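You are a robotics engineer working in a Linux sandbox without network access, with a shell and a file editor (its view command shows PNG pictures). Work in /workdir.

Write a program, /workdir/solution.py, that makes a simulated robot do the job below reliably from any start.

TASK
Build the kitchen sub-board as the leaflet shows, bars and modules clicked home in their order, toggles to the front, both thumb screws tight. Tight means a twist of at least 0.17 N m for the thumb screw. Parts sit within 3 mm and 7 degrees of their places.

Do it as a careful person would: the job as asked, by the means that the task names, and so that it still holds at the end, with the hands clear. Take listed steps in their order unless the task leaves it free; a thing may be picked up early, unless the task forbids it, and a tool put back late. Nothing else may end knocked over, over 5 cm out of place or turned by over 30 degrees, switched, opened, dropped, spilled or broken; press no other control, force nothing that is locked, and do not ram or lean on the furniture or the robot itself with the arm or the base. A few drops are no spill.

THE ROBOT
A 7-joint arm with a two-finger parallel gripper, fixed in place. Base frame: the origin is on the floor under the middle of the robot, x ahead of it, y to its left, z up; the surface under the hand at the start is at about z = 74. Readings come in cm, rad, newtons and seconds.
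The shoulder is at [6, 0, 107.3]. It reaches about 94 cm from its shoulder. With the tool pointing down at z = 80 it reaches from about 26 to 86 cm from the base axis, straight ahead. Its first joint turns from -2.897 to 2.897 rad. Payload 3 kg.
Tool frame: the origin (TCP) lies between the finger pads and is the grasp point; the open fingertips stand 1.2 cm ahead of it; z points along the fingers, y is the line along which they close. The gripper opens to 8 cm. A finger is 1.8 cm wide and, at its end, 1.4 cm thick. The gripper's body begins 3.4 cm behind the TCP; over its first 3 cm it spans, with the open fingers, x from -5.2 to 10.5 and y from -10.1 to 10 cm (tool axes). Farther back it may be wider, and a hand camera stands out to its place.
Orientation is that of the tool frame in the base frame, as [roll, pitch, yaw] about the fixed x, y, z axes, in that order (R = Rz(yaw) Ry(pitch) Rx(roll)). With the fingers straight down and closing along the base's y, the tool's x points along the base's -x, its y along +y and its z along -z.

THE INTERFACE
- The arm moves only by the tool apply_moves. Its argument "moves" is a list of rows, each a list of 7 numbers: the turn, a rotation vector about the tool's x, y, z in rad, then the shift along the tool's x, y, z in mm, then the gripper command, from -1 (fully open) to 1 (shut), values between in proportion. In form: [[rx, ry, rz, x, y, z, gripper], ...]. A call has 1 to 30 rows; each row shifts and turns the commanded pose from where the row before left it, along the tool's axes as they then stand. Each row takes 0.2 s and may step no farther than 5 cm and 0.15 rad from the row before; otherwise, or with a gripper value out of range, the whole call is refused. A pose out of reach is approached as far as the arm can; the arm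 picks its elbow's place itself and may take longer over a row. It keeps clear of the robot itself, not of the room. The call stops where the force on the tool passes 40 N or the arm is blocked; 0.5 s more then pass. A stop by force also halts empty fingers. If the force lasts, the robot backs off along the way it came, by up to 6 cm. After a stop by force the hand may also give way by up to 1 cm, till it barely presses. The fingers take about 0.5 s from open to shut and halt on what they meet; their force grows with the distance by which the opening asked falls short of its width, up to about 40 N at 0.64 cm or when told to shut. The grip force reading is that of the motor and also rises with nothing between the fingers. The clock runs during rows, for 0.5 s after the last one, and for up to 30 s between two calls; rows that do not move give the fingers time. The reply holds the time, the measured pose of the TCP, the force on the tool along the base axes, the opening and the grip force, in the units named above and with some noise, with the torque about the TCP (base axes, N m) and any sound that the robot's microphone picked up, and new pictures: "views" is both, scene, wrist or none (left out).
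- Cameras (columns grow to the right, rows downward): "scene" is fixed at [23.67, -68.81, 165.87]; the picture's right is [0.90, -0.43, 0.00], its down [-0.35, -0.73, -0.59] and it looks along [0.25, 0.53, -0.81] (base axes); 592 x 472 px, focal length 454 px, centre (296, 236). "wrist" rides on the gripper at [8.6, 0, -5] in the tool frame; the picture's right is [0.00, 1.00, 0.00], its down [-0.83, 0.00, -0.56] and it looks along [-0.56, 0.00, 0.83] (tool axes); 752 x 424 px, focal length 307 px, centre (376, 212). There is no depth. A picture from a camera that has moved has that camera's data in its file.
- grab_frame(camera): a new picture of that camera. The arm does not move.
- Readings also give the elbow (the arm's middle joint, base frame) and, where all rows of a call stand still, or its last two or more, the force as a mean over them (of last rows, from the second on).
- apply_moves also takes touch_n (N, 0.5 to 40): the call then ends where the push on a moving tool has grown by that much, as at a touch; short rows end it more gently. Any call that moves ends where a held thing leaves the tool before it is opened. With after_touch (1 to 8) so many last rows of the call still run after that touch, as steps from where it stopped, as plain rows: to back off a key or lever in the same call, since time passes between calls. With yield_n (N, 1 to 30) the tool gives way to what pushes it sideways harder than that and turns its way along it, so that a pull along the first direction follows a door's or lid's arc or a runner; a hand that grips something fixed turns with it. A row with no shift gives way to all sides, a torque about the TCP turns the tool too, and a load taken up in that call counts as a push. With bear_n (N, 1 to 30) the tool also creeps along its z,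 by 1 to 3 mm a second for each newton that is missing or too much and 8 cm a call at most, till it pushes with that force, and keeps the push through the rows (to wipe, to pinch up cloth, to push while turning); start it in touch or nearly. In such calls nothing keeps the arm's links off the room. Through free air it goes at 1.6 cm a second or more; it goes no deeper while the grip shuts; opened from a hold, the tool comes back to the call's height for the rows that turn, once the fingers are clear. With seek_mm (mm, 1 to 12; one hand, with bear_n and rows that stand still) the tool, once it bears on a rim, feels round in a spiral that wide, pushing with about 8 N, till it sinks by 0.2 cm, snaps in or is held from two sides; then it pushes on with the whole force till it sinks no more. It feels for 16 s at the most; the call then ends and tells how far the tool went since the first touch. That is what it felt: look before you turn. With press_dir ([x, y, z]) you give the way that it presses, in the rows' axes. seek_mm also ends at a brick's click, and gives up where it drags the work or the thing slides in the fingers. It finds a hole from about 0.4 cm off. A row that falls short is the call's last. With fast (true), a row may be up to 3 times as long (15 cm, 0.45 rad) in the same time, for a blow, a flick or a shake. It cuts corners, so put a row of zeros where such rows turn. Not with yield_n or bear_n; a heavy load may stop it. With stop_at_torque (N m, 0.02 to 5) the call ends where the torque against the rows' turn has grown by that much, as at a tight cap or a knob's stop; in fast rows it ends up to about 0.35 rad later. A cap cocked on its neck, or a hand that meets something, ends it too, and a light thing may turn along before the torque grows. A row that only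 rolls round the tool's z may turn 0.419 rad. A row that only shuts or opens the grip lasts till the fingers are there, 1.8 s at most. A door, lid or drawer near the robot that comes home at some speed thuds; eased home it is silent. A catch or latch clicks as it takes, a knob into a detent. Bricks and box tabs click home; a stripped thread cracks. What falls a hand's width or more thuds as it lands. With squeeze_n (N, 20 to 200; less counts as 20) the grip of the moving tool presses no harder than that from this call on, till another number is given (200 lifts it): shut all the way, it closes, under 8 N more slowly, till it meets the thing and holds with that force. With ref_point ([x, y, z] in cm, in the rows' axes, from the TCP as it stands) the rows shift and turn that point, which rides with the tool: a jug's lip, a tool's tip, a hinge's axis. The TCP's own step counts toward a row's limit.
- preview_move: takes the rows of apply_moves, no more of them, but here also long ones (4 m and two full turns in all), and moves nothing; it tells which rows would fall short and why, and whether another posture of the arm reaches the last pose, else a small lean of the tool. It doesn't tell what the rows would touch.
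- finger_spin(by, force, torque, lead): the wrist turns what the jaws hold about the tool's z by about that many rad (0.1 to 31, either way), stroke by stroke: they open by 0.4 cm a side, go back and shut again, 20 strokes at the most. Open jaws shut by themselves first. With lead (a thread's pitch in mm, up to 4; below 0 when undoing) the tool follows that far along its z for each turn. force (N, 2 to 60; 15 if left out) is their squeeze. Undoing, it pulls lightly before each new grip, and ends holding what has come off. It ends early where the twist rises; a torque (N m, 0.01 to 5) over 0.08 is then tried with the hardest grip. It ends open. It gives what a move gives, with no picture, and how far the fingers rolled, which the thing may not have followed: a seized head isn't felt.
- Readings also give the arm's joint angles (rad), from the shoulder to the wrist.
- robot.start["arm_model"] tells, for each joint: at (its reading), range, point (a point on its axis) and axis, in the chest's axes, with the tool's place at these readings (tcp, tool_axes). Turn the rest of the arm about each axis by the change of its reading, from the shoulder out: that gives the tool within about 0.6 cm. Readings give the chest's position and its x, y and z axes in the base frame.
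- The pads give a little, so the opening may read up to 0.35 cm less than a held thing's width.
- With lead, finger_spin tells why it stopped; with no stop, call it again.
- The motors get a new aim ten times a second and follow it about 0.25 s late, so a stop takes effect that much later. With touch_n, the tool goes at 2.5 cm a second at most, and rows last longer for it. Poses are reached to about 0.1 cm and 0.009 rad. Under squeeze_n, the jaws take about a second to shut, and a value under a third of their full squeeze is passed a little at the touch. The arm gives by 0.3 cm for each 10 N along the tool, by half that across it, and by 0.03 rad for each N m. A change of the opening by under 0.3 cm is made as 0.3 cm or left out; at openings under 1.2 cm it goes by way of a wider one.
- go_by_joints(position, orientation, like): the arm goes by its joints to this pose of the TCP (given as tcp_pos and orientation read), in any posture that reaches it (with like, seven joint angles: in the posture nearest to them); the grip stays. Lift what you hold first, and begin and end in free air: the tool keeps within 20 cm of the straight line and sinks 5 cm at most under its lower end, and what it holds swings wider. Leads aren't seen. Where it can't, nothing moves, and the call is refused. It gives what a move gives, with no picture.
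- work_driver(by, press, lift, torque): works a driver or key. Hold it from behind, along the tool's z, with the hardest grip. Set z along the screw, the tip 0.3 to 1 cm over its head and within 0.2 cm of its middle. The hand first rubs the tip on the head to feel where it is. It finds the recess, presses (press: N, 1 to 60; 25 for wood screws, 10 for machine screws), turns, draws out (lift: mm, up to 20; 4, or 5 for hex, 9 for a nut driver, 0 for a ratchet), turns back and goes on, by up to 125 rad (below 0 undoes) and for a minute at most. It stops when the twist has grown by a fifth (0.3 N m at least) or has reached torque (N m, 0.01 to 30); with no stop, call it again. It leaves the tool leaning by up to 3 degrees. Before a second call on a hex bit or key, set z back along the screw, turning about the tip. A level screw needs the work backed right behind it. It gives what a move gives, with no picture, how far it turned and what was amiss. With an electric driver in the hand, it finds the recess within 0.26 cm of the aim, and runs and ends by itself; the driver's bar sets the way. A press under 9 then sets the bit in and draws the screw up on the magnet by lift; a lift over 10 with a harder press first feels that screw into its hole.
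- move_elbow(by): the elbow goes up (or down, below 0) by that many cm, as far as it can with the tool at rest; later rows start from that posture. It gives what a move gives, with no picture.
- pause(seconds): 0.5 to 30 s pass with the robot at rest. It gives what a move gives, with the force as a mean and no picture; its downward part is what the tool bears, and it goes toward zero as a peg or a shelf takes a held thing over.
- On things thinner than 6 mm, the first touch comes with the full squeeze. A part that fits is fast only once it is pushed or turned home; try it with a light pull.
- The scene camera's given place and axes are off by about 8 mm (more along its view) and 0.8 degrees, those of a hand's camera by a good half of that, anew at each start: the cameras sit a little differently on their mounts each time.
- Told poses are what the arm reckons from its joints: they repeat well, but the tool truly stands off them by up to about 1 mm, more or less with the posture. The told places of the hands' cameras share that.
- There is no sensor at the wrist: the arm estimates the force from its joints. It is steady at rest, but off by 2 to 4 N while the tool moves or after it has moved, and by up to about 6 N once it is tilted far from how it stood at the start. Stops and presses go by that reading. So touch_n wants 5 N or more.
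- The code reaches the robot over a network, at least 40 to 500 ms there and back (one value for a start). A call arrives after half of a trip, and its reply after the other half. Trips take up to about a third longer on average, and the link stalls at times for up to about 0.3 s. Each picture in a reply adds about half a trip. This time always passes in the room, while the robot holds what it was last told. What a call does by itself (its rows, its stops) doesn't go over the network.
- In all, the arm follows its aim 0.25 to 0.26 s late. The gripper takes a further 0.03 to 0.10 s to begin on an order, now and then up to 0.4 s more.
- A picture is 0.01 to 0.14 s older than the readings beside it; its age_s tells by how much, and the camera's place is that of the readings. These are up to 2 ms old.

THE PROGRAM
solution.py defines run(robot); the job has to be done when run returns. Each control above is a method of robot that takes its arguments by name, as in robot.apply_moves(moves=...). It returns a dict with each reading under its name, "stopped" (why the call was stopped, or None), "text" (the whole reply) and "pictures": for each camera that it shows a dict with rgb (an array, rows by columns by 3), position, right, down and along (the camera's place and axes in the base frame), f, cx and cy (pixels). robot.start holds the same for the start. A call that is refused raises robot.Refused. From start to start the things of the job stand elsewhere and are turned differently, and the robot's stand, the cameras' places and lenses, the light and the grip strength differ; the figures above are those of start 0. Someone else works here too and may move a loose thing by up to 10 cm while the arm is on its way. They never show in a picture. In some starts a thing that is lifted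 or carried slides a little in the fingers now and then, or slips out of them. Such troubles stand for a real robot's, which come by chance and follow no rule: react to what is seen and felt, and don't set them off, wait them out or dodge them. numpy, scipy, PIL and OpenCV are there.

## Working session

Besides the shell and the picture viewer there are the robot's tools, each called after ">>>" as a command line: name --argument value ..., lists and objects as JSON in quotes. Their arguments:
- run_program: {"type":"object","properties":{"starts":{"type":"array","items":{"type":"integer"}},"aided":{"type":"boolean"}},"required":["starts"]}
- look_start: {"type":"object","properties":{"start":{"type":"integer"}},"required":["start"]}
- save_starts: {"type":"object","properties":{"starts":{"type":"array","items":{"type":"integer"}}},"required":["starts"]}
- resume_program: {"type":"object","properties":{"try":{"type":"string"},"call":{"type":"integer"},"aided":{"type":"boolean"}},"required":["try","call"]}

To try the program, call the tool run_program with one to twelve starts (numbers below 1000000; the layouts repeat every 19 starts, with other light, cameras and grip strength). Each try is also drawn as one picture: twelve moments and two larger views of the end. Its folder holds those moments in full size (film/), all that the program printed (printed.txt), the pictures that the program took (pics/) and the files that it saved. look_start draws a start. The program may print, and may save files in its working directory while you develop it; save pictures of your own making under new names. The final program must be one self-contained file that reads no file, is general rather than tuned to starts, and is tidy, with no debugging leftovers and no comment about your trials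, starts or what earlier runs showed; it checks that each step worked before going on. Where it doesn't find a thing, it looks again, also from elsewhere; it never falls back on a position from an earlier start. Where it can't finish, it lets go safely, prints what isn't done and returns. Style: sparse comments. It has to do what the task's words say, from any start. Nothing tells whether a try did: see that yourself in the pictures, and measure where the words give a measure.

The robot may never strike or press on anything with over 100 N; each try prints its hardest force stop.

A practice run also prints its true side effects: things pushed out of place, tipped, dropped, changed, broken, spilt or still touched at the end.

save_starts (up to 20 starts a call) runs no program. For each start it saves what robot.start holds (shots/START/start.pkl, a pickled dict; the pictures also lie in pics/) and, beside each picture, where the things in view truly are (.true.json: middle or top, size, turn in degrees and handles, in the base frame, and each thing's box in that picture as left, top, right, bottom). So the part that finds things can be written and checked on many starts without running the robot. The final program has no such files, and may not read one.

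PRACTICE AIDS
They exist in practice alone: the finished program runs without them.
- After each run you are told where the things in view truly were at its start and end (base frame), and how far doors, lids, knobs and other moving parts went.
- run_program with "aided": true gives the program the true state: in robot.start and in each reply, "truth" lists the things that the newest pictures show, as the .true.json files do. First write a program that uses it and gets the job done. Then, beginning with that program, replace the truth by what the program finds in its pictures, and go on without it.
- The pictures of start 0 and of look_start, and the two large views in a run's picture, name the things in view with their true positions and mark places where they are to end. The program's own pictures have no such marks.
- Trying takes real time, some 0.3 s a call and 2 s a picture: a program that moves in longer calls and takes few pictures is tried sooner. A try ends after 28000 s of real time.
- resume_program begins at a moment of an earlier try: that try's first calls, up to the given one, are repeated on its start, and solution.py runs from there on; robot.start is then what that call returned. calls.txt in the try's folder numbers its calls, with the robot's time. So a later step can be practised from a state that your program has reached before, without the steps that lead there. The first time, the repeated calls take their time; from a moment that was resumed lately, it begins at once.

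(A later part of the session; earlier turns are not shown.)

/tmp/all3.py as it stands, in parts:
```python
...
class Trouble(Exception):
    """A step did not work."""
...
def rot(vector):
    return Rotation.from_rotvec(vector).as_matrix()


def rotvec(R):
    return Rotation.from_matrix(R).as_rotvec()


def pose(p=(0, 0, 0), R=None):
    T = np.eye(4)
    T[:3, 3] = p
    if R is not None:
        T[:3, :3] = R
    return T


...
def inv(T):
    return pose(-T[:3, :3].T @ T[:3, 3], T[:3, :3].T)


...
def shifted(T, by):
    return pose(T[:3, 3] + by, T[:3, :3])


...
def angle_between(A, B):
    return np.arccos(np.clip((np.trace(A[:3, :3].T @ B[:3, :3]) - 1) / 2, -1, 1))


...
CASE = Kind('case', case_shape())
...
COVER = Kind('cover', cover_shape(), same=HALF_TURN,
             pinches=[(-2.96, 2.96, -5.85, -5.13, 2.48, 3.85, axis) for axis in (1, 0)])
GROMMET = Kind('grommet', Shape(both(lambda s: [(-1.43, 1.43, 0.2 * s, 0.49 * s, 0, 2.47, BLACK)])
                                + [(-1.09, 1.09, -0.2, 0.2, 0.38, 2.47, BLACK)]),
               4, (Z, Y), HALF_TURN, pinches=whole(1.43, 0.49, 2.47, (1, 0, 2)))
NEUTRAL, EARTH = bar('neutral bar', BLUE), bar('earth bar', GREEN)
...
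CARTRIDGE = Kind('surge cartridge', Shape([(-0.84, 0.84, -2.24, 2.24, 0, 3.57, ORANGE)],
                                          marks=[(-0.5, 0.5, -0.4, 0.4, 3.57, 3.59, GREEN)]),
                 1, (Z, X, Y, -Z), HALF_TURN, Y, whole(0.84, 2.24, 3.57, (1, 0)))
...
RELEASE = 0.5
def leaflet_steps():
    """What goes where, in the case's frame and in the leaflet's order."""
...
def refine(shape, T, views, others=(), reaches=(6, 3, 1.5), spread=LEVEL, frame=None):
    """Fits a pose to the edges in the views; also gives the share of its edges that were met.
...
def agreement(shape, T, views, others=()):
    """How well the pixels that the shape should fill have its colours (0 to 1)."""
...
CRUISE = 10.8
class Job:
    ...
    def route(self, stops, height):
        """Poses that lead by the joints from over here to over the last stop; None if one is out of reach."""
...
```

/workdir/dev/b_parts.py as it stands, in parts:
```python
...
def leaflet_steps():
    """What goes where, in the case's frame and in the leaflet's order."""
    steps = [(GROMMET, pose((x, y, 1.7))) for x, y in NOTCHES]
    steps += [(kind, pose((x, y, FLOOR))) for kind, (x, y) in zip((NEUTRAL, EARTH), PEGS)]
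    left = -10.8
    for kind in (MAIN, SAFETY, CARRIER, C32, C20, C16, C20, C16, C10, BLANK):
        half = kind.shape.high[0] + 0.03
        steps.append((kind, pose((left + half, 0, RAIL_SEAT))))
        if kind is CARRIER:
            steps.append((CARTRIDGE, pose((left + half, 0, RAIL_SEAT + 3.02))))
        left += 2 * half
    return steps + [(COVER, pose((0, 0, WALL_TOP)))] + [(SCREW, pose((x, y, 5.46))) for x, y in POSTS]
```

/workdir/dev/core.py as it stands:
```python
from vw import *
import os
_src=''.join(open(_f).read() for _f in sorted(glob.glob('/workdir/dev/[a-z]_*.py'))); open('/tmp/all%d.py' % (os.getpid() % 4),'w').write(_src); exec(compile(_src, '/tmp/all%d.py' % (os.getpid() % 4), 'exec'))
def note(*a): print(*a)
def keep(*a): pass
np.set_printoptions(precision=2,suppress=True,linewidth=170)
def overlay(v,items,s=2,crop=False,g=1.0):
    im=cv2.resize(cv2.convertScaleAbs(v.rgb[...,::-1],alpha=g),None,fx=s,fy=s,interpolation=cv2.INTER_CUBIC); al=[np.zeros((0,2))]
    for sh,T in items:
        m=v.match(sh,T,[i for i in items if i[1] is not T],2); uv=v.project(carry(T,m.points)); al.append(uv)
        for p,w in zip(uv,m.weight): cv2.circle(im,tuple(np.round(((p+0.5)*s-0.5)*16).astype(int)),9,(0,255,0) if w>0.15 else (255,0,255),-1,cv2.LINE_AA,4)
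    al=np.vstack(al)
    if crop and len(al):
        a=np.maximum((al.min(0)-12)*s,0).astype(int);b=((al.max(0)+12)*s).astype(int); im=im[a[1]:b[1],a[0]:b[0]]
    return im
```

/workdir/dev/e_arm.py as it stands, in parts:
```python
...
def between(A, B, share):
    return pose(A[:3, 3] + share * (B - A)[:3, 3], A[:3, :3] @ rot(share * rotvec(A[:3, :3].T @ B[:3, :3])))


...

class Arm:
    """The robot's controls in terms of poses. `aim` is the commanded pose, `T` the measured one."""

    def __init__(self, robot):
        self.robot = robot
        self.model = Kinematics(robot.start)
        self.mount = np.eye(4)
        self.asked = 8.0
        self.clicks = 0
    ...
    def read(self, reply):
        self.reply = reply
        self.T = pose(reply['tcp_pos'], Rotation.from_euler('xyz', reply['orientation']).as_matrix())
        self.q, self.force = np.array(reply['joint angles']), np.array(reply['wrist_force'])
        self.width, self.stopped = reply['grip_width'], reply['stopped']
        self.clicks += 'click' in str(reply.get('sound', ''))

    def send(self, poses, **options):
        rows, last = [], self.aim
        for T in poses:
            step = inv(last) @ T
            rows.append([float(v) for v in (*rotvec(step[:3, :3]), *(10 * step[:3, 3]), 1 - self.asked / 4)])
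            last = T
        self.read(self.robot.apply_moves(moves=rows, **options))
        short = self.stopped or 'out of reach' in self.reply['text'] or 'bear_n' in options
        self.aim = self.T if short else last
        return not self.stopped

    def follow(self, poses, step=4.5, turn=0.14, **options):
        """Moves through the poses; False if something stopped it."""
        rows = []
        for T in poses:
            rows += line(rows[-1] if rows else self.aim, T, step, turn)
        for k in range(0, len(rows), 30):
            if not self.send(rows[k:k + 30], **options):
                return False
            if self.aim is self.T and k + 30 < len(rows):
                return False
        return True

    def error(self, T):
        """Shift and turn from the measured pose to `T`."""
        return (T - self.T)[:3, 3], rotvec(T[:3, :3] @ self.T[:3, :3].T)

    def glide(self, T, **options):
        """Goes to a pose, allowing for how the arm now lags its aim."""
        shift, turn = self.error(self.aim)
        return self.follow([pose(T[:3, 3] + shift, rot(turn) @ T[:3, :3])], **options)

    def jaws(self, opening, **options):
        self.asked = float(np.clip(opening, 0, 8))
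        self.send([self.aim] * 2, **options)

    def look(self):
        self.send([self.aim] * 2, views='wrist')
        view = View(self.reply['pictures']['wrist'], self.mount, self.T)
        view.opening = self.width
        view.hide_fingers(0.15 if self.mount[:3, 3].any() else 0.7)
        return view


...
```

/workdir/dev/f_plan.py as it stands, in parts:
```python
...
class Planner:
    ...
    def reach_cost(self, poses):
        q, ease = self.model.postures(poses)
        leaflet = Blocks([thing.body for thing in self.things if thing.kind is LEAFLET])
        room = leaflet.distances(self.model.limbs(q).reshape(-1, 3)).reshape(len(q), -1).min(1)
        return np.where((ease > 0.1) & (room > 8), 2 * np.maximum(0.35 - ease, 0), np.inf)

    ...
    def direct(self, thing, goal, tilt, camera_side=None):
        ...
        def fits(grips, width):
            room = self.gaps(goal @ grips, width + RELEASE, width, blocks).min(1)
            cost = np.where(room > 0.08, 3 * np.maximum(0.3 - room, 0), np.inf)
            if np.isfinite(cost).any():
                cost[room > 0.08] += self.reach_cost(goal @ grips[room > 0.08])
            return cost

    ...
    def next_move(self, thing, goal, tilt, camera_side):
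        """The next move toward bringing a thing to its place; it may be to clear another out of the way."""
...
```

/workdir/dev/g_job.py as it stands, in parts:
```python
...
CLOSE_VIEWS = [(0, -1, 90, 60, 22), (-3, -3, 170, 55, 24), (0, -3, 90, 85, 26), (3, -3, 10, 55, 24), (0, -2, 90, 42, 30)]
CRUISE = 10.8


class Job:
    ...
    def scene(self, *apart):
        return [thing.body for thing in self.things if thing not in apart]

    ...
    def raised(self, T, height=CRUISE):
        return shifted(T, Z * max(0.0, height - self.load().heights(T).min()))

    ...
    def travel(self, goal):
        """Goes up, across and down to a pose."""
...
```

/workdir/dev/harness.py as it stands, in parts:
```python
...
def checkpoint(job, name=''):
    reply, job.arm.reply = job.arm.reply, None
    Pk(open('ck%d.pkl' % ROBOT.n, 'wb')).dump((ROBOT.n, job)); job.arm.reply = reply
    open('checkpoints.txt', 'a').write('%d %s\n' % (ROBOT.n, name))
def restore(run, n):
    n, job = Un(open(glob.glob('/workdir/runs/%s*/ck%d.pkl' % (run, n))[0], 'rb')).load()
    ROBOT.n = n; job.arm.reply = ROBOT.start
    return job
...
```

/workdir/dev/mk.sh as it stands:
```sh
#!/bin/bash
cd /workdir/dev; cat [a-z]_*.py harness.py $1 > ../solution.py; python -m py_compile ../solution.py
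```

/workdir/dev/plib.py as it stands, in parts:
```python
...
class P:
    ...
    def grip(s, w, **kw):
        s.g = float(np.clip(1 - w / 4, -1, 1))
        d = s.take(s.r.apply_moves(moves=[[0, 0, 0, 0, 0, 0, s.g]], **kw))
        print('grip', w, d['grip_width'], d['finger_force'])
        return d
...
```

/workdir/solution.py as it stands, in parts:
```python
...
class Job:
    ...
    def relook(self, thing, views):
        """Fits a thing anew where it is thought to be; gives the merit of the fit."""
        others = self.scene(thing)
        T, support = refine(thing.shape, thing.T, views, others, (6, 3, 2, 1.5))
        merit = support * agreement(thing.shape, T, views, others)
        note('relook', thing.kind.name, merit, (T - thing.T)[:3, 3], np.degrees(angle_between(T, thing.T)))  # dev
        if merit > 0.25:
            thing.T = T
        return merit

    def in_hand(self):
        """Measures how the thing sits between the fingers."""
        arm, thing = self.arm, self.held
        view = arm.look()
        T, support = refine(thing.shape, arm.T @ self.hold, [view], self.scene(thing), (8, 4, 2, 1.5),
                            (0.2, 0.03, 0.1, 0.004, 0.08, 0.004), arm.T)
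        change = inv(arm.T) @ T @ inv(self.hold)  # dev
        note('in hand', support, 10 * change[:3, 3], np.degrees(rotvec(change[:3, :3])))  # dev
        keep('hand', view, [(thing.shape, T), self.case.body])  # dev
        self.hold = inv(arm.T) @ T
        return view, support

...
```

```bash
cd /workdir/dev; python - <<'E'
s=open('e_arm.py').read()
a=s.index("    def send(self"); b=s.index("    def follow(self")
s=s[:a]+'''    def send(self, poses, **options):
        rows, last = [], self.aim
        for T in poses:
            step = inv(last) @ T
            rows.append([float(v) for v in (*rotvec(step[:3, :3]), *(10 * step[:3, 3]), 1 - self.asked / 4)])
            last = T
        first = self.aim
        self.read(self.robot.apply_moves(moves=rows, **options))
        text = self.reply['text']
        if "on the row's line" in text:
            self.aim = min((between(a, b, share) for a, b in zip([first] + poses, poses) for share in np.linspace(0, 1, 9)),
                           key=lambda T: np.linalg.norm((T - self.T)[:3, 3]) + 5 * angle_between(T, self.T))
        elif self.stopped or 'out of reach' in text:
            self.aim = self.T
        elif 'bear_n' in options:
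            self.aim = shifted(last, last[:3, 2] * ((self.T - last)[:3, 3] @ last[:3, 2] + GIVE * options['bear_n']))
        else:
            self.aim = last
        return not self.stopped

'''+s[b:]
a=s.index("    def glide(self"); b=s.index("    def jaws(self")
s=s[:a]+'''    def nudge(self, by, **options):
        return self.follow([shifted(self.aim, by)], **options)

    def settle(self, T, within=0.035):
        """Corrects the aim until the measured pose is `T`."""
        for k in range(5):
            shift, turn = self.error(T)
            if max(np.linalg.norm(shift[:2]), abs(shift[2]) / 3, 5 * np.linalg.norm(turn)) < within:
                break
            gain = 0.6 if np.linalg.norm(shift) < 0.15 else 0.9
            aim = pose(self.aim[:3, 3] + gain * shift, rot(gain * turn) @ self.aim[:3, :3])
            self.follow([aim, aim], step=0.3, turn=0.03)

'''+s[b:]
s=s.replace("class Arm:","GIVE = 0.02\n\n\nclass Arm:")
s=s.replace("self.clicks += 'click' in str(reply.get('sound', ''))","self.clicks += 'click' in reply.get('text', '')")
open('e_arm.py','w').write(s)
s=open('f_plan.py').read()
s=s.replace("cost = np.where(room > 0.08, 3","cost = np.where(room > 0, 3").replace("cost[room > 0.08] += self.reach_cost(goal @ grips[room > 0.08])","cost[room > 0] += self.reach_cost(goal @ grips[room > 0])")
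open('f_plan.py','w').write(s)
E
cat > h_work.py <<'E'

    # ------------------------------------------------------------ taking

    def relook(self, thing, views, rise=1e-5):
        """Fits a thing anew where it is thought to be; gives the merit of the fit."""
        others = self.scene(thing)
        T, support = refine(thing.shape, thing.T, views, others, (6, 3, 2, 1.5), (1, 1, rise, 1e-6, 1e-6, 0.3))
        merit = support * agreement(thing.shape, T, views, others)
        note('relook', thing.kind.name, merit, 10 * (T - thing.T)[:3, 3], np.degrees(angle_between(T, thing.T)))  # dev
        if merit > 0.25:
            thing.T = T
        return merit

    def in_hand(self):
        """Measures how the thing sits between the fingers."""
        arm, thing = self.arm, self.held
        view = arm.look()
        T, support = refine(thing.shape, arm.T @ self.hold, [view], self.scene(thing), (8, 4, 2, 1.5),
                            (0.2, 0.03, 0.1, 0.004, 0.08, 0.004), arm.T)
        change = inv(arm.T) @ T @ inv(self.hold)  # dev
        note('in hand', support, 10 * change[:3, 3], np.degrees(rotvec(change[:3, :3])))  # dev
        keep('hand', view, [(thing.shape, T), self.case.body])  # dev
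        return view, support

    def take(self, move):
        arm, thing = self.arm, move.thing
        thing.T = move.source
        arm.asked = 8
        self.travel(self.raised(thing.T @ move.grip))
        views = [arm.look()]
        self.relook(thing, views)
        arm.asked = move.opening
        grasp = thing.T @ move.grip
        arm.follow([self.raised(grasp)])
        arm.settle(self.raised(grasp), 0.1)
        arm.nudge((grasp - self.raised(grasp))[:3, 3], step=0.5, touch_n=8)
        views.append(arm.look())
        self.relook(thing, views, 0.1)
        keep('grasp', views[-1], [thing.body])  # dev
        grasp = thing.T @ move.grip
        arm.settle(grasp, 0.08)
        arm.jaws(0)
        hold = inv(arm.T) @ thing.T
        off = hold @ move.grip
        note('width', arm.width, arm.force, 'off', 10 * off[:3, 3], np.degrees(rotvec(off[:3, :3])))  # dev
        self.held, self.hold = thing, pose(off[:3, 3] * (1, 0, 1), rot(rotvec(off[:3, :3]) * Y)) @ inv(move.grip)
        arm.nudge(Z * 2, step=1)

    def release(self, opening):
        arm, thing = self.arm, self.held
        thing.T = arm.T @ self.hold
        self.held = None
        arm.jaws(opening)

    def put_down(self, move):
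        arm = self.arm
        self.travel(self.raised(move.goal @ inv(self.hold)))
        self.in_hand()
        goal = move.goal @ inv(self.hold)
        arm.follow([shifted(goal, Z * 0.8)])
        arm.settle(shifted(goal, Z * 0.8), 0.06)
        arm.nudge(-Z * 1.1, step=0.12, touch_n=6)
        note('down', 10 * (arm.T - goal)[:3, 3], arm.force, bool(arm.stopped))  # dev
        self.release(move.width + 1.2)
        move.thing.T = move.goal
        arm.nudge(Z * 3, step=1)

    # ------------------------------------------------------------ fitting

    def insert(self, move, place):
        arm, thing, case = self.arm, move.thing, self.case
        entry, side, force = FITS.get(thing.kind, (0.98, 0.4, 25))

        def tool(height, aside=0.0):
            return case.T @ shifted(place, (aside, 0, height)) @ inv(self.hold)

        def where(what):  # dev
            note(what, 10 * (inv(case.T @ place) @ arm.T @ self.hold)[:3, 3], 'F', arm.force @ case.T[:3, :3], 'clicks', arm.clicks, (arm.stopped or '')[:60])  # dev

        self.travel(self.raised(tool(0, side)))
        arm.settle(self.raised(tool(0, side)), 0.1)
        arm.nudge((tool(entry + 0.35, side) - self.raised(tool(0, side)))[:3, 3], step=0.5, touch_n=8)
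        where('low')  # dev
        view, _ = self.in_hand()
        T, support = refine(CASE.shape, case.T, [view], self.scene(case, thing) + [(thing.shape, arm.T @ self.hold)],
                            (3, 2, 1.5), (0.1, 0.1, 0.05, 1e-4, 1e-4, 0.002))
        note('case', support, 10 * (T - case.T)[:3, 3] @ T[:3, :3])  # dev
        case.T = T
        arm.settle(tool(entry + 0.35))
        where('over')  # dev
        arm.nudge(-Z * (entry + 0.6), step=0.15, touch_n=10)
        where('touch')  # dev
        if (arm.T - tool(0))[2, 3] > entry - 0.25:
            arm.send([arm.aim] * 2, bear_n=force, seek_mm=3)
            where('seek')  # dev
        arm.send([arm.aim] * 8, bear_n=force)
        where('press')  # dev
        print(arm.reply['text'].split('\n')[-1]) if 'chest' not in arm.reply['text'].split('\n')[-1] else 0  # dev
        arm.nudge(Z * GIVE * force)
        self.release(move.width + RELEASE)
        thing.T, thing.fitted = case.T @ place, True
        arm.follow([self.raised(arm.aim)], step=1)
        view = arm.look()
        T, support = refine(thing.shape, thing.T, [view], self.scene(thing), (6, 3, 2, 1.5), (0.1, 0.1, 0.3, 0.02, 0.02, 0.02))
        note('after', support, 10 * (inv(thing.T) @ T)[:3, 3])  # dev
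        keep('after', view, [thing.body, case.body])  # dev

    def step(self, kind, place):
        goal = self.case.T @ place
        thing = min((t for t in self.things if t.kind is kind and not t.fitted), key=lambda t: np.linalg.norm(t.middle - goal[:3, 3]))
        for _ in range(6):
            move = self.planner.next_move(thing, goal, 0.6 if kind is COVER else 0.1, goal[:3, 0] if kind.shape.high[1] > 2 else None)
            if not move:
                raise Trouble('no way to take the %s' % kind.name)
            note('==', move.thing.kind.name, move.final, move.grip[:3, 3], move.width)  # dev
            self.take(move)
            if move.final:
                return self.insert(move, place)
            self.put_down(move)
E
python - <<'E'
s=open('/workdir/dev/g_job.py').read()
s=s.replace("CRUISE = 10.8\n","CRUISE = 10.8\nFITS = {GROMMET: (2.48, 0, 15), NEUTRAL: (0.75, 0, 25), EARTH: (0.75, 0, 25), CARTRIDGE: (1.37, 0.4, 25), COVER: (1.8, 0, 10)}\n")
open('/workdir/dev/g_job.py','w').write(s)
s=open('/workdir/dev/h_work.py').read()
s=s.replace("> entry - 0.25:","> entry - 0.25 - 0.4 * (thing.kind is GROMMET):")
open('/workdir/dev/h_work.py','w').write(s)
E
cat > x3.py <<'E'
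def main(robot):
    job = restore('009', 41)
    for k, (kind, place) in list(enumerate(leaflet_steps()))[:7]:
        job.step(kind, place); checkpoint(job, k + 1)
E
./mk.sh x3.py
```

```text
(no output)
```

>>> resume_program --try "009_start1" --call 41

```text
start 1: the program ran to its end; ended at 196 s after 54 calls; force stops 0; side effects: none; picture: runs/013_start1/film.png
truly, at the start (base frame, cm): cable grommet middle [34.0, 24.4, 75.2], turned -37.0 degrees; cable grommet middle [47.7, 6.6, 75.2], turned 110.0 degrees; cable grommet middle [29.5, 27.2, 75.2], turned -1.0 degrees; cable grommet middle [61.0, -0.3, 75.2], turned -163.0 degrees; board cover middle [76.4, 17.0, 75.9], turned 50.0 degrees; ten amp breaker middle [38.0, 63.7, 77.7], turned -76.0 degrees; twenty amp breaker middle [26.3, 62.3, 77.7], turned -53.0 degrees; sixteen amp breaker middle [35.0, 68.9, 77.7], turned -52.0 degrees; thirty-two amp breaker middle [28.6, 75.9, 77.7], turned -64.0 degrees; blank module middle [18.1, 75.7, 77.3], turned -68.0 degrees; sixteen amp breaker middle [12.3, 80.0, 77.7], turned -37.0 degrees; twenty amp breaker middle [17.2, 47.0, 77.7], turned -40.0 degrees; main switch module middle [16.9, 54.1, 77.7], turned -44.0 degrees; safety switch module middle [13.8, 61.7, 75.8], turned -41.0 degrees; surge arrester carrier middle [-3.4, 64.3, 74.9], turned 124.0 degrees; surge cartridge middle [27.8, 34.3, 74.9], turned 45.0 degrees
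truly, at the end (base frame, cm): cable grommet middle [39.5, 31.8, 76.9], turned -45.0 degrees; cable grommet middle [60.2, -5.2, 75.8], turned 113.0 degrees; cable grommet middle [31.7, 39.5, 76.9], turned 135.0 degrees; cable grommet middle [61.0, -0.3, 75.2], turned -163.0 degrees; board cover middle [76.4, 17.0, 75.9], turned 50.0 degrees; ten amp breaker middle [38.0, 63.7, 77.7], turned -76.0 degrees; twenty amp breaker middle [26.3, 62.3, 77.7], turned -53.0 degrees; sixteen amp breaker middle [35.0, 68.9, 77.7], turned -52.0 degrees; thirty-two amp breaker middle [28.6, 75.9, 77.7], turned -64.0 degrees; blank module middle [18.1, 75.7, 77.3], turned -68.0 degrees; sixteen amp breaker middle [12.3, 80.0, 77.7], turned -37.0 degrees; twenty amp breaker middle [17.2, 47.0, 77.7], turned -40.0 degrees; main switch module middle [16.9, 54.1, 77.7], turned -44.0 degrees; safety switch module middle [13.8, 61.7, 75.8], turned -41.0 degrees; surge arrester carrier middle [-3.4, 64.3, 74.9], turned 124.0 degrees; surge cartridge middle [27.8, 34.3, 74.9], turned 45.0 degrees
41 == grommet True [0.   0.   1.54] 0.98
43 relook grommet 0.64 [-0.37 -0.14 -0.  ] 0.59
46 relook grommet 0.63 [ 0.09  0.13 -0.09] 0.08
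47 width 0.93 [ 0.7 -2.   2.6] off [ 0.02 -0.25 -0.12] [-0.03  0.1   0.04]
51 low [-0.1   0.71 27.78] F [ 1.2  -0.78  1.6 ] clicks 0 
52 in hand 0.61 [-0.57 -0.11  0.21] [ 0.01  0.32 -0.02]
52 case 0.74 [ 0.03  0.13 -0.05]
57 over [ 0.   -0.1  27.53] F [ 2.05 -0.49  0.3 ] clicks 0 
58 touch [-0.07  0.11 -0.07] F [ 0.5  -0.21  2.  ] clicks 0 stopped in row 21: the force on the tool changed by as much 
59 press [-0.2   0.23 -0.17] F [ 0.92 -4.31 14.5 ] clicks 0 
63 after 0.74 [-0.25  0.01 -0.88]
63 == grommet True [0.   0.   1.54] 0.98
65 relook grommet 0.73 [ 0.38 -0.08  0.  ] 0.54
68 relook grommet 0.66 [-0.12  0.37 -0.43] 0.35
69 width 0.96 [-1.2 -0.8  1.7] off [-0.49  0.49 -2.08] [0.19 0.22 0.07]
74 low [ 0.51 -0.43 27.3 ] F [0.92 0.07 1.9 ] clicks 0 
75 in hand 0.44 [-0.66 -0.1  -0.22] [-0.    0.87 -0.02]
75 case 0.73 [-0.3   0.11  0.12]
78 over [ 0.02  0.08 27.98] F [-0.07 -1.34  1.4 ] clicks 0 
79 touch [ 0.23  0.14 -1.52] F [ 2.26 -1.27  2.2 ] clicks 0 stopped in row 21: the force on the tool changed by as much 
80 press [ 0.23  0.15 -1.72] F [ 1.77 -5.01 15.5 ] clicks 0 
84 after 0.65 [ 0.07  0.18 -0.76]
84 == grommet True [0.   0.   1.54] 0.98
87 relook grommet 0.73 [ 0.01  0.4  -0.  ] 0.05
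90 relook grommet 0.68 [ 0.02 -0.34 -0.28] 0.14
92 width 0.93 [ 1.1 -0.2  0.9] off [-0.51 -0.51 -0.24] [ 0.05 -0.01  0.24]
Traceback (most recent call last):
  File "solution.py", line 1491, in run
    try: main(ROBOT)
         ~~~~^^^^^^^
  File "solution.py", line 1497, in main
    job.step(kind, place); checkpoint(job, k + 1)
    ~~~~~~~~^^^^^^^^^^^^^
  File "solution.py", line 1447, in step
    return self.insert(move, place)
           ~~~~~~~~~~~^^^^^^^^^^^^^
  File "solution.py", line 1409, in insert
    self.travel(self.raised(tool(0, side)))
    ~~~~~~~~~~~^^^^^^^^^^^^^^^^^^^^^^^^^^^^
  File "solution.py", line 1262, in travel
    raise Trouble('stopped on the way: %s' % arm.stopped)
<run_path>.Trouble: stopped on the way: stopped in row 5: the held thing left the tool; the commanded pose is now the measured one
95 real 40s
```

```bash
cd /workdir/runs/013_start1; ls . film pics | head -60; tail -8 calls.txt | cut -c1-400
```

```text
.:
calls.txt
checkpoints.txt
ck63.pkl
ck84.pkl
film
film.png
pics
printed.txt
solution.py
v0046_grasp.pkl
v0052_hand.pkl
v0063_after.pkl
v0068_grasp.pkl
v0075_hand.pkl
v0084_after.pkl
v0090_grasp.pkl

film:
00_92s.png
01_98s.png
02_104s.png
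03_114s.png
04_120s.png
05_128s.png
06_145s.png
07_156s.png
08_165s.png
09_180s.png
10_189s.png
11_196s.png

pics:
056_wrist.json
056_wrist.png
058_wrist.json
058_wrist.png
062_wrist.json
062_wrist.png
070_wrist.json
070_wrist.png
083_wrist.json
083_wrist.png
086_wrist.json
086_wrist.png
090_wrist.json
090_wrist.png
098_wrist.json
098_wrist.png
108_wrist.json
108_wrist.png
112_wrist.json
112_wrist.png
116_wrist.json
116_wrist.png
88 184.5 s apply_moves
89 189.3 s apply_moves
90 190.2 s apply_moves
91 191.4 s apply_moves
92 192.6 s apply_moves
93 193.6 s apply_moves
94 194.6 s apply_moves
95 195.9 s apply_moves
```

View /workdir/runs/013_start1/film.png

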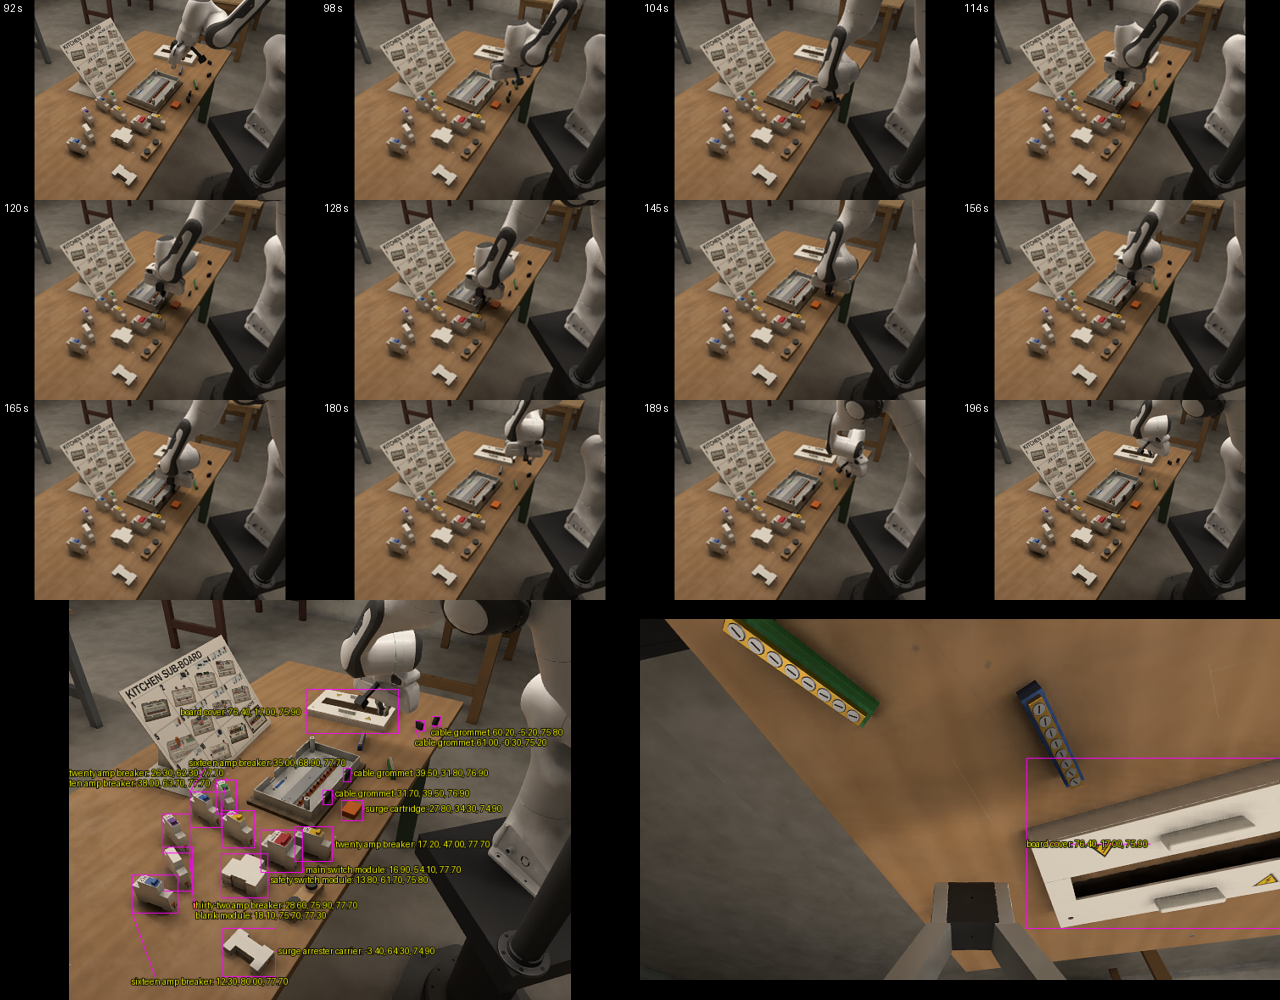

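```bash
cd /workdir/dev; cat > x3.py <<'E'
def main(robot):
    job = restore('013', 84); arm = job.arm
    kind, place = leaflet_steps()[2]
    goal = job.case.T @ place
    thing = min((t for t in job.things if t.kind is kind and not t.fitted), key=lambda t: np.linalg.norm(t.middle - goal[:3, 3]))
    move = job.planner.next_move(thing, goal, 0.1, None)
    job.take(move); checkpoint(job)
    path = job.route([job.raised(goal @ inv(job.hold))], CRUISE)
    arm.follow(path[:1])
    for k in range(1, len(path), 2):
        ok = arm.follow(path[k:k + 2], views='wrist')
        note(arm.reply['time_s'], arm.T[:3, 3], arm.width, arm.stopped, [t['centre'] for t in robot.truth if 'grom' in t['name']])
        if not ok: break
    print(arm.reply['text'])
    for k in range(4):
        r = robot.grab_frame(camera='scene'); note([t['centre'] for t in robot.truth if 'grom' in t['name']])
E
./mk.sh x3.py
```

```text
(no output)
```

>>> resume_program --try "013_start1" --call 84 --aided true

```text
start 1: the program ran to its end; ended at 201 s after 20 calls; force stops 0; side effects: board grommet1 is still touched; picture: runs/014_start1/film.png
truly, at the start (base frame, cm): cable grommet middle [34.0, 24.4, 75.2], turned -37.0 degrees; cable grommet middle [47.7, 6.6, 75.2], turned 110.0 degrees; cable grommet middle [29.5, 27.2, 75.2], turned -1.0 degrees; cable grommet middle [61.0, -0.3, 75.2], turned -163.0 degrees; board cover middle [76.4, 17.0, 75.9], turned 50.0 degrees; ten amp breaker middle [38.0, 63.7, 77.7], turned -76.0 degrees; twenty amp breaker middle [26.3, 62.3, 77.7], turned -53.0 degrees; sixteen amp breaker middle [35.0, 68.9, 77.7], turned -52.0 degrees; thirty-two amp breaker middle [28.6, 75.9, 77.7], turned -64.0 degrees; blank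 module middle [18.1, 75.7, 77.3], turned -68.0 degrees; sixteen amp breaker middle [12.3, 80.0, 77.7], turned -37.0 degrees; twenty amp breaker middle [17.2, 47.0, 77.7], turned -40.0 degrees; main switch module middle [16.9, 54.1, 77.7], turned -44.0 degrees; safety switch module middle [13.8, 61.7, 75.8], turned -41.0 degrees; surge arrester carrier middle [-3.4, 64.3, 74.9], turned 124.0 degrees; surge cartridge middle [27.8, 34.3, 74.9], turned 45.0 degrees
truly, at the end (base frame, cm): cable grommet middle [39.5, 31.8, 76.9], turned -45.0 degrees; cable grommet middle [43.3, 51.1, 85.7], turned 135.0 degrees; cable grommet middle [31.7, 39.5, 76.9], turned 135.0 degrees; cable grommet middle [61.0, -0.3, 75.2], turned -163.0 degrees; board cover middle [76.4, 17.0, 75.9], turned 50.0 degrees; ten amp breaker middle [38.0, 63.7, 77.7], turned -76.0 degrees; twenty amp breaker middle [26.3, 62.3, 77.7], turned -53.0 degrees; sixteen amp breaker middle [35.0, 68.9, 77.7], turned -52.0 degrees; thirty-two amp breaker middle [28.6, 75.9, 77.7], turned -64.0 degrees; blank module middle [18.1, 75.7, 77.3], turned -68.0 degrees; sixteen amp breaker middle [12.3, 80.0, 77.7], turned -37.0 degrees; twenty amp breaker middle [17.2, 47.0, 77.7], turned -40.0 degrees; main switch module middle [16.9, 54.1, 77.7], turned -44.0 degrees; safety switch module middle [13.8, 61.7, 75.8], turned -41.0 degrees; surge arrester carrier middle [-3.4, 64.3, 74.9], turned 124.0 degrees; surge cartridge middle [27.8, 34.3, 74.9], turned 45.0 degrees
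87 relook grommet 0.72 [-0.07  0.4  -0.  ] 0.35
90 relook grommet 0.69 [ 0.02 -0.2  -0.28] 0.26
91 width 0.93 [-1.  -0.6  2.4] off [-0.51 -0.41 -2.23] [-0.25  0.17  0.39]
94 194.40 [50.44 12.06 86.83] 0.93 None [[39.5, 31.8, 76.9], [50.4, 12.0, 86.7], [31.7, 39.5, 76.9], [61.0, -0.3, 75.2]]
95 195.40 [51.85 18.07 87.2 ] 0.93 None [[39.5, 31.8, 76.9], [51.9, 18.0, 87.1], [31.7, 39.5, 76.9], [61.0, -0.3, 75.2]]
96 196.50 [52.19 24.6  87.13] 0.93 None [[39.5, 31.8, 76.9], [52.2, 24.6, 87.0], [31.7, 39.5, 76.9], [61.0, -0.3, 75.2]]
97 197.60 [51.42 31.39 86.64] 0.93 None [[39.5, 31.8, 76.9], [51.4, 31.3, 86.5], [31.7, 39.5, 76.9], [61.0, -0.3, 75.2]]
98 198.60 [49.58 38.16 86.05] 0.93 None [[39.5, 31.8, 76.9], [49.6, 38.1, 85.9], [31.7, 39.5, 76.9], [61.0, -0.3, 75.2]]
99 199.60 [46.82 44.81 85.9 ] 0.93 None [[39.5, 31.8, 76.9], [46.8, 44.8, 85.8], [31.7, 39.5, 76.9], [61.0, -0.3, 75.2]]
100 200.60 [43.27 51.14 85.86] 0.93 None [[39.5, 31.8, 76.9], [43.3, 51.1, 85.7], [31.7, 39.5, 76.9], [61.0, -0.3, 75.2]]
time_s: 200.6
tcp_pos: [43.27, 51.14, 85.86]
orientation: [-3.142, 0.003, 2.354]
wrist_force: [0.0, -1.2, 0.7]
moment: [0.14, -0.13, 0.18]
grip_width: 0.93
finger_force: 43.6
joint angles: [1.777, 0.827, -0.942, 1.843, 0.834, 0.929, 1.23]
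elbow: [7.09, 27.39, 125.08]
joints allow a turn about the tool's z of: [0.873, -5.934]
chest position: [0.01, -0.01, 107.3]
chest axes: [[1.0, 0.0, -0.0001], [0.0, 1.0, 0.0001], [0.0001, -0.0001, 1.0]]
101 [[39.5, 31.8, 76.9], [43.3, 51.1, 85.7], [31.7, 39.5, 76.9], [61.0, -0.3, 75.2]]
102 [[39.5, 31.8, 76.9], [43.3, 51.1, 85.7], [31.7, 39.5, 76.9], [61.0, -0.3, 75.2]]
103 [[39.5, 31.8, 76.9], [43.3, 51.1, 85.7], [31.7, 39.5, 76.9], [61.0, -0.3, 75.2]]
104 [[39.5, 31.8, 76.9], [43.3, 51.1, 85.7], [31.7, 39.5, 76.9], [61.0, -0.3, 75.2]]
104 real 16s
```

```bash
cd /workdir/dev; cat /workdir/runs/014*/checkpoints.txt; cat > x3.py <<'E'
def main(robot):
    job = restore('014', 92); arm = job.arm
    kind, place = leaflet_steps()[2]
    goal = job.case.T @ place
    A, B = job.raised(arm.aim), job.raised(goal @ inv(job.hold))
    try:
        for k in range(8):
            job.travel(A if k % 2 else B); note(k, arm.reply['time_s'], arm.width); job.in_hand()
    except Trouble as e:
        print(e); print(arm.reply['text'])
    for k in range(5):
        r = robot.grab_frame(camera='scene'); note([t['centre'] for t in robot.truth if 'grom' in t['name']])
E
./mk.sh x3.py
```

```text
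92 
```

>>> resume_program --try "014_start1" --call 92 --aided true

```text
start 1: the program ran to its end; ended at 238 s after 22 calls; force stops 0; side effects: board grommet1 is still touched; picture: runs/015_start1/film.png
truly, at the start (base frame, cm): cable grommet middle [34.0, 24.4, 75.2], turned -37.0 degrees; cable grommet middle [47.7, 6.6, 75.2], turned 110.0 degrees; cable grommet middle [29.5, 27.2, 75.2], turned -1.0 degrees; cable grommet middle [61.0, -0.3, 75.2], turned -163.0 degrees; board cover middle [76.4, 17.0, 75.9], turned 50.0 degrees; ten amp breaker middle [38.0, 63.7, 77.7], turned -76.0 degrees; twenty amp breaker middle [26.3, 62.3, 77.7], turned -53.0 degrees; sixteen amp breaker middle [35.0, 68.9, 77.7], turned -52.0 degrees; thirty-two amp breaker middle [28.6, 75.9, 77.7], turned -64.0 degrees; blank module middle [18.1, 75.7, 77.3], turned -68.0 degrees; sixteen amp breaker middle [12.3, 80.0, 77.7], turned -37.0 degrees; twenty amp breaker middle [17.2, 47.0, 77.7], turned -40.0 degrees; main switch module middle [16.9, 54.1, 77.7], turned -44.0 degrees; safety switch module middle [13.8, 61.7, 75.8], turned -41.0 degrees; surge arrester carrier middle [-3.4, 64.3, 74.9], turned 124.0 degrees; surge cartridge middle [27.8, 34.3, 74.9], turned 45.0 degrees
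truly, at the end (base frame, cm): cable grommet middle [39.5, 31.8, 76.9], turned -45.0 degrees; cable grommet middle [47.8, 6.7, 85.0], turned 110.0 degrees; cable grommet middle [31.7, 39.5, 76.9], turned 135.0 degrees; cable grommet middle [61.0, -0.3, 75.2], turned -163.0 degrees; board cover middle [76.4, 17.0, 75.9], turned 50.0 degrees; ten amp breaker middle [38.0, 63.7, 77.7], turned -76.0 degrees; twenty amp breaker middle [26.3, 62.3, 77.7], turned -53.0 degrees; sixteen amp breaker middle [35.0, 68.9, 77.7], turned -52.0 degrees; thirty-two amp breaker middle [28.6, 75.9, 77.7], turned -64.0 degrees; blank module middle [18.1, 75.7, 77.3], turned -68.0 degrees; sixteen amp breaker middle [12.3, 80.0, 77.7], turned -37.0 degrees; twenty amp breaker middle [17.2, 47.0, 77.7], turned -40.0 degrees; main switch module middle [16.9, 54.1, 77.7], turned -44.0 degrees; safety switch module middle [13.8, 61.7, 75.8], turned -41.0 degrees; surge arrester carrier middle [-3.4, 64.3, 74.9], turned 124.0 degrees; surge cartridge middle [27.8, 34.3, 74.9], turned 45.0 degrees
94 0 196.90 0.93
95 in hand 0.47 [-0.03 -0.09  0.11] [ 0.01 -0.49 -0.01]
96 1 202.90 0.93
97 in hand 0.44 [-0.1  -0.07  0.1 ] [-0.   -0.64 -0.01]
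98 2 208.20 0.93
99 in hand 0.47 [-0.13 -0.12  0.13] [ 0.02 -0.78 -0.01]
100 3 214.20 0.93
101 in hand 0.44 [-0.29 -0.06 -0.04] [-0.01  0.21 -0.01]
102 4 219.50 0.93
103 in hand 0.46 [-0.01 -0.1   0.13] [ 0.02 -0.54 -0.01]
104 5 225.40 0.93
105 in hand 0.43 [-0.09 -0.07  0.1 ] [-0.   -0.68 -0.01]
106 6 230.80 0.93
107 in hand 0.45 [-0.14 -0.11  0.11] [ 0.02 -0.67 -0.01]
108 7 236.70 0.93
109 in hand 0.42 [-0.25 -0.07  0.06] [ 0.   -0.52 -0.01]
110 [[39.5, 31.8, 76.9], [47.8, 6.7, 85.0], [31.7, 39.5, 76.9], [61.0, -0.3, 75.2]]
111 [[39.5, 31.8, 76.9], [47.8, 6.7, 85.0], [31.7, 39.5, 76.9], [61.0, -0.3, 75.2]]
112 [[39.5, 31.8, 76.9], [47.8, 6.7, 85.0], [31.7, 39.5, 76.9], [61.0, -0.3, 75.2]]
113 [[39.5, 31.8, 76.9], [47.8, 6.7, 85.0], [31.7, 39.5, 76.9], [61.0, -0.3, 75.2]]
114 [[39.5, 31.8, 76.9], [47.8, 6.7, 85.0], [31.7, 39.5, 76.9], [61.0, -0.3, 75.2]]
114 real 27s
```

```bash
cd /workdir/dev; cat > x3.py <<'E'
def main(robot):
    print(robot.start['text'])
    for k in range(5):
        r = robot.grab_frame(camera='scene'); note(r.get('time_s'), [(t['centre'], t['size']) for t in robot.truth if 'grom' in t['name']][1:2], len(robot.truth))
    print(robot.truth[1])
E
./mk.sh x3.py
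```

```text
(no output)
```

>>> resume_program --try "013_start1" --call 95 --aided true

```text
start 1: the program ran to its end; ended at 199 s after 5 calls; force stops 0; side effects: board grommet1 is still touched; picture: runs/016_start1/film.png
truly, at the start (base frame, cm): cable grommet middle [34.0, 24.4, 75.2], turned -37.0 degrees; cable grommet middle [47.7, 6.6, 75.2], turned 110.0 degrees; cable grommet middle [29.5, 27.2, 75.2], turned -1.0 degrees; cable grommet middle [61.0, -0.3, 75.2], turned -163.0 degrees; board cover middle [76.4, 17.0, 75.9], turned 50.0 degrees; ten amp breaker middle [38.0, 63.7, 77.7], turned -76.0 degrees; twenty amp breaker middle [26.3, 62.3, 77.7], turned -53.0 degrees; sixteen amp breaker middle [35.0, 68.9, 77.7], turned -52.0 degrees; thirty-two amp breaker middle [28.6, 75.9, 77.7], turned -64.0 degrees; blank module middle [18.1, 75.7, 77.3], turned -68.0 degrees; sixteen amp breaker middle [12.3, 80.0, 77.7], turned -37.0 degrees; twenty amp breaker middle [17.2, 47.0, 77.7], turned -40.0 degrees; main switch module middle [16.9, 54.1, 77.7], turned -44.0 degrees; safety switch module middle [13.8, 61.7, 75.8], turned -41.0 degrees; surge arrester carrier middle [-3.4, 64.3, 74.9], turned 124.0 degrees; surge cartridge middle [27.8, 34.3, 74.9], turned 45.0 degrees
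truly, at the end (base frame, cm): cable grommet middle [39.5, 31.8, 76.9], turned -45.0 degrees; cable grommet middle [43.3, 51.2, 85.7], turned 135.0 degrees; cable grommet middle [31.7, 39.5, 76.9], turned 135.0 degrees; cable grommet middle [61.0, -0.3, 75.2], turned -163.0 degrees; board cover middle [76.4, 17.0, 75.9], turned 50.0 degrees; ten amp breaker middle [38.0, 63.7, 77.7], turned -76.0 degrees; twenty amp breaker middle [26.3, 62.3, 77.7], turned -53.0 degrees; sixteen amp breaker middle [35.0, 68.9, 77.7], turned -52.0 degrees; thirty-two amp breaker middle [28.6, 75.9, 77.7], turned -64.0 degrees; blank module middle [18.1, 75.7, 77.3], turned -68.0 degrees; sixteen amp breaker middle [12.3, 80.0, 77.7], turned -37.0 degrees; twenty amp breaker middle [17.2, 47.0, 77.7], turned -40.0 degrees; main switch module middle [16.9, 54.1, 77.7], turned -44.0 degrees; safety switch module middle [13.8, 61.7, 75.8], turned -41.0 degrees; surge arrester carrier middle [-3.4, 64.3, 74.9], turned 124.0 degrees; surge cartridge middle [27.8, 34.3, 74.9], turned 45.0 degrees
time_s: 198.1
tcp_pos: [43.28, 51.19, 86.01]
orientation: [3.139, 0.0, 2.356]
wrist_force: [-0.4, -0.4, -0.3]
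moment: [0.1, -0.15, 0.02]
grip_width: 0.93
finger_force: 43.8
joint angles: [1.777, 0.82, -0.941, 1.845, 0.833, 0.923, 1.229]
elbow: [7.09, 27.2, 125.29]
joints allow a turn about the tool's z of: [0.873, -5.934]
chest position: [0.0, -0.0, 107.3]
chest axes: [[1.0, 0.0, 0.0], [0.0, 1.0, 0.0], [0.0, 0.0, 1.0]]
1 None [([43.2, 51.2, 85.7], [2.9, 1.0, 2.5])] 16
2 None [([43.2, 51.2, 85.7], [2.9, 1.0, 2.5])] 16
3 None [([43.2, 51.2, 85.7], [2.9, 1.0, 2.5])] 16
4 None [([43.2, 51.2, 85.7], [2.9, 1.0, 2.5])] 16
5 None [([43.3, 51.2, 85.7], [2.9, 1.0, 2.5])] 16
{'name': 'cable grommet', 'centre': [43.3, 51.2, 85.7], 'size': [2.9, 1.0, 2.5], 'yaw': 135.0, 'tilt': 0, 'foot_top_z': [84.5, 87.0]}
5 real 2s
```

```bash
cd /workdir/dev
sed -i 's/        arm.jaws(0)$/        arm.jaws(move.width - 0.3)/' h_work.py
sed -i "s/note('width', arm.width, arm.force,/note('width', arm.width, arm.reply['finger_force'],/" h_work.py
sed -i 's/pose((x, y, 1.7))) for x, y in NOTCHES/pose((x, y, 1.64))) for x, y in NOTCHES/' b_parts.py
cat > x3.py <<'E'
def main(robot):
    job = restore('013', 84)
    for k, (kind, place) in list(enumerate(leaflet_steps()))[2:8]:
        job.step(kind, place); checkpoint(job, k + 1)
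E
./mk.sh x3.py
```

```text
(no output)
```

>>> resume_program --try "013_start1" --call 84

```text
start 1: the program ran to its end; ended at 478 s after 156 calls; force stops 0; side effects: none; picture: runs/017_start1/film.png
truly, at the start (base frame, cm): cable grommet middle [34.0, 24.4, 75.2], turned -37.0 degrees; cable grommet middle [47.7, 6.6, 75.2], turned 110.0 degrees; cable grommet middle [29.5, 27.2, 75.2], turned -1.0 degrees; cable grommet middle [61.0, -0.3, 75.2], turned -163.0 degrees; board cover middle [76.4, 17.0, 75.9], turned 50.0 degrees; ten amp breaker middle [38.0, 63.7, 77.7], turned -76.0 degrees; twenty amp breaker middle [26.3, 62.3, 77.7], turned -53.0 degrees; sixteen amp breaker middle [35.0, 68.9, 77.7], turned -52.0 degrees; thirty-two amp breaker middle [28.6, 75.9, 77.7], turned -64.0 degrees; blank module middle [18.1, 75.7, 77.3], turned -68.0 degrees; sixteen amp breaker middle [12.3, 80.0, 77.7], turned -37.0 degrees; twenty amp breaker middle [17.2, 47.0, 77.7], turned -40.0 degrees; main switch module middle [16.9, 54.1, 77.7], turned -44.0 degrees; safety switch module middle [13.8, 61.7, 75.8], turned -41.0 degrees; surge arrester carrier middle [-3.4, 64.3, 74.9], turned 124.0 degrees; surge cartridge middle [27.8, 34.3, 74.9], turned 45.0 degrees
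truly, at the end (base frame, cm): cable grommet middle [39.5, 31.8, 76.9], turned -45.0 degrees; cable grommet middle [43.2, 51.0, 76.9], turned 135.0 degrees; cable grommet middle [31.7, 39.5, 76.9], turned 135.0 degrees; cable grommet middle [51.0, 43.2, 76.9], turned -45.0 degrees; board cover middle [76.4, 17.0, 75.9], turned 50.0 degrees; ten amp breaker middle [38.0, 63.7, 77.7], turned -76.0 degrees; twenty amp breaker middle [26.3, 62.3, 77.7], turned -53.0 degrees; sixteen amp breaker middle [35.0, 68.9, 77.7], turned -52.0 degrees; thirty-two amp breaker middle [28.6, 75.9, 77.7], turned -64.0 degrees; blank module middle [18.1, 75.7, 77.3], turned -68.0 degrees; sixteen amp breaker middle [12.3, 80.0, 77.7], turned -37.0 degrees; twenty amp breaker middle [17.2, 47.0, 77.7], turned -40.0 degrees; main switch module middle [35.0, 47.7, 79.6], turned -45.0 degrees; safety switch module middle [37.5, 45.2, 79.6], turned -45.0 degrees; surge arrester carrier middle [-3.4, 64.3, 74.9], turned 124.0 degrees; surge cartridge middle [27.8, 34.3, 74.9], turned 45.0 degrees
26 -0.35 11.6 ] F [-0.85 -0.42  1.1 ] clicks 0 
149 touch [-0.02 -0.    1.56] F [ 0.14 -0.42  3.1 ] clicks 0 stopped in row 9: the force on the tool changed by as much a
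150 press [-0.65  0.37  0.15] F [ 0.78 -7.56 25.6 ] clicks 0 
154 after 0.75 [0.62 0.31 2.09]
154 == earth bar True [-2.68  0.    3.26] 0.82
157 relook earth bar 0.47 [-0.13  0.01  0.  ] 0.01
161 relook earth bar 0.46 [-0.15 -0.04  0.12] 0.04
162 width 0.78 31.50 off [ 0.26 -0.21 -0.54] [-0.33 -0.12 -0.05]
167 low [ 0.02 -0.48 10.64] F [ 0.85 -0.85  1.7 ] clicks 0 
168 in hand 0.74 [ 0.04 -0.16  0.06] [ 0.03  0.39 -0.04]
168 case 0.56 [-0.05 -0.08 -0.01]
168 over [ 0.27 -0.47 10.45] F [ 0.99 -1.27  2.  ] clicks 0 
169 touch [0.48 0.26 1.91] F [0.28 0.14 9.4 ] clicks 0 
170 press [-0.12  0.48  0.23] F [ 0.   -9.47 24.7 ] clicks 0 
174 after 0.79 [0.54 0.25 2.46]
174 == main switch True [0.   0.   5.78] 4.48
177 relook main switch 0.77 [-0.29  0.21 -0.  ] 0.16
181 relook main switch 0.67 [ 0.02  0.1  -0.19] 0.12
182 width 4.48 18.00 off [-0.39 -0.46 -0.09] [-0.07  0.   -0.  ]
187 low [ 4.18  0.3  12.99] F [ 1.27 -0.85  0.7 ] clicks 0 
188 in hand 0.64 [ 0.14 -0.21 -0.06] [-0.03 -0.02 -0.  ]
188 case 0.70 [ 0.35  0.05 -0.1 ]
193 over [ 0.16  0.11 13.09] F [ 0.92  0.78 -0.7 ] clicks 0 
194 touch [0.3  0.25 1.29] F [ 1.7  -0.14  3.6 ] clicks 0 stopped in row 11: the force on the tool changed by as much 
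195 press [-0.31 -0.25 -0.41] F [ 2.41 -8.62 22.8 ] clicks 0 
heard: snap
199 after 0.73 [-0.17  0.08  0.31]
199 == safety switch False [2.29 0.   6.06] 4.48
201 relook safety switch 0.70 [ 0.02 -0.12 -0.  ] 0.03
205 relook safety switch 0.63 [-0.14  0.14 -0.13] 0.04
206 width 4.48 18.70 off [-0.13 -0.14 -0.38] [-0.04 -0.2   0.06]
211 in hand 0.79 [-0.21 -0.22  0.34] [-0.05 -2.08  0.03]
214 down [-0.09 -0.1   1.86] [ 0.1 -3.1 -0.3] True
216 == safety switch True [0.   0.   5.78] 4.48
220 relook safety switch 0.76 [ 0.06 -1.08  0.  ] 0.50
223 relook safety switch 0.62 [-0.03 -0.26  0.48] 0.05
224 width 4.48 18.30 off [ 0.44 -0.11 -0.74] [ 0.09  0.   -0.06]
229 low [ 4.06  0.92 13.44] F [ 0.21 -0.21 -0.5 ] clicks 0 
230 in hand 0.70 [ 0.09 -0.22 -0.07] [0.01 0.04 0.  ]
230 case 0.73 [ 0.1  -0.19 -0.27]
234 over [-0.14 -0.08 13.71] F [ 1.7  -0.28 -1.  ] clicks 0 
235 touch [0.07 0.27 1.51] F [ 0.07 -0.92  2.7 ] clicks 0 stopped in row 11: the force on the tool changed by as much 
236 press [-0.44  0.02 -0.29] F [ 1.56 -8.34 25.1 ] clicks 0 
heard: snap
240 after 0.62 [0.13 0.2  0.62]
240 real 150s
```

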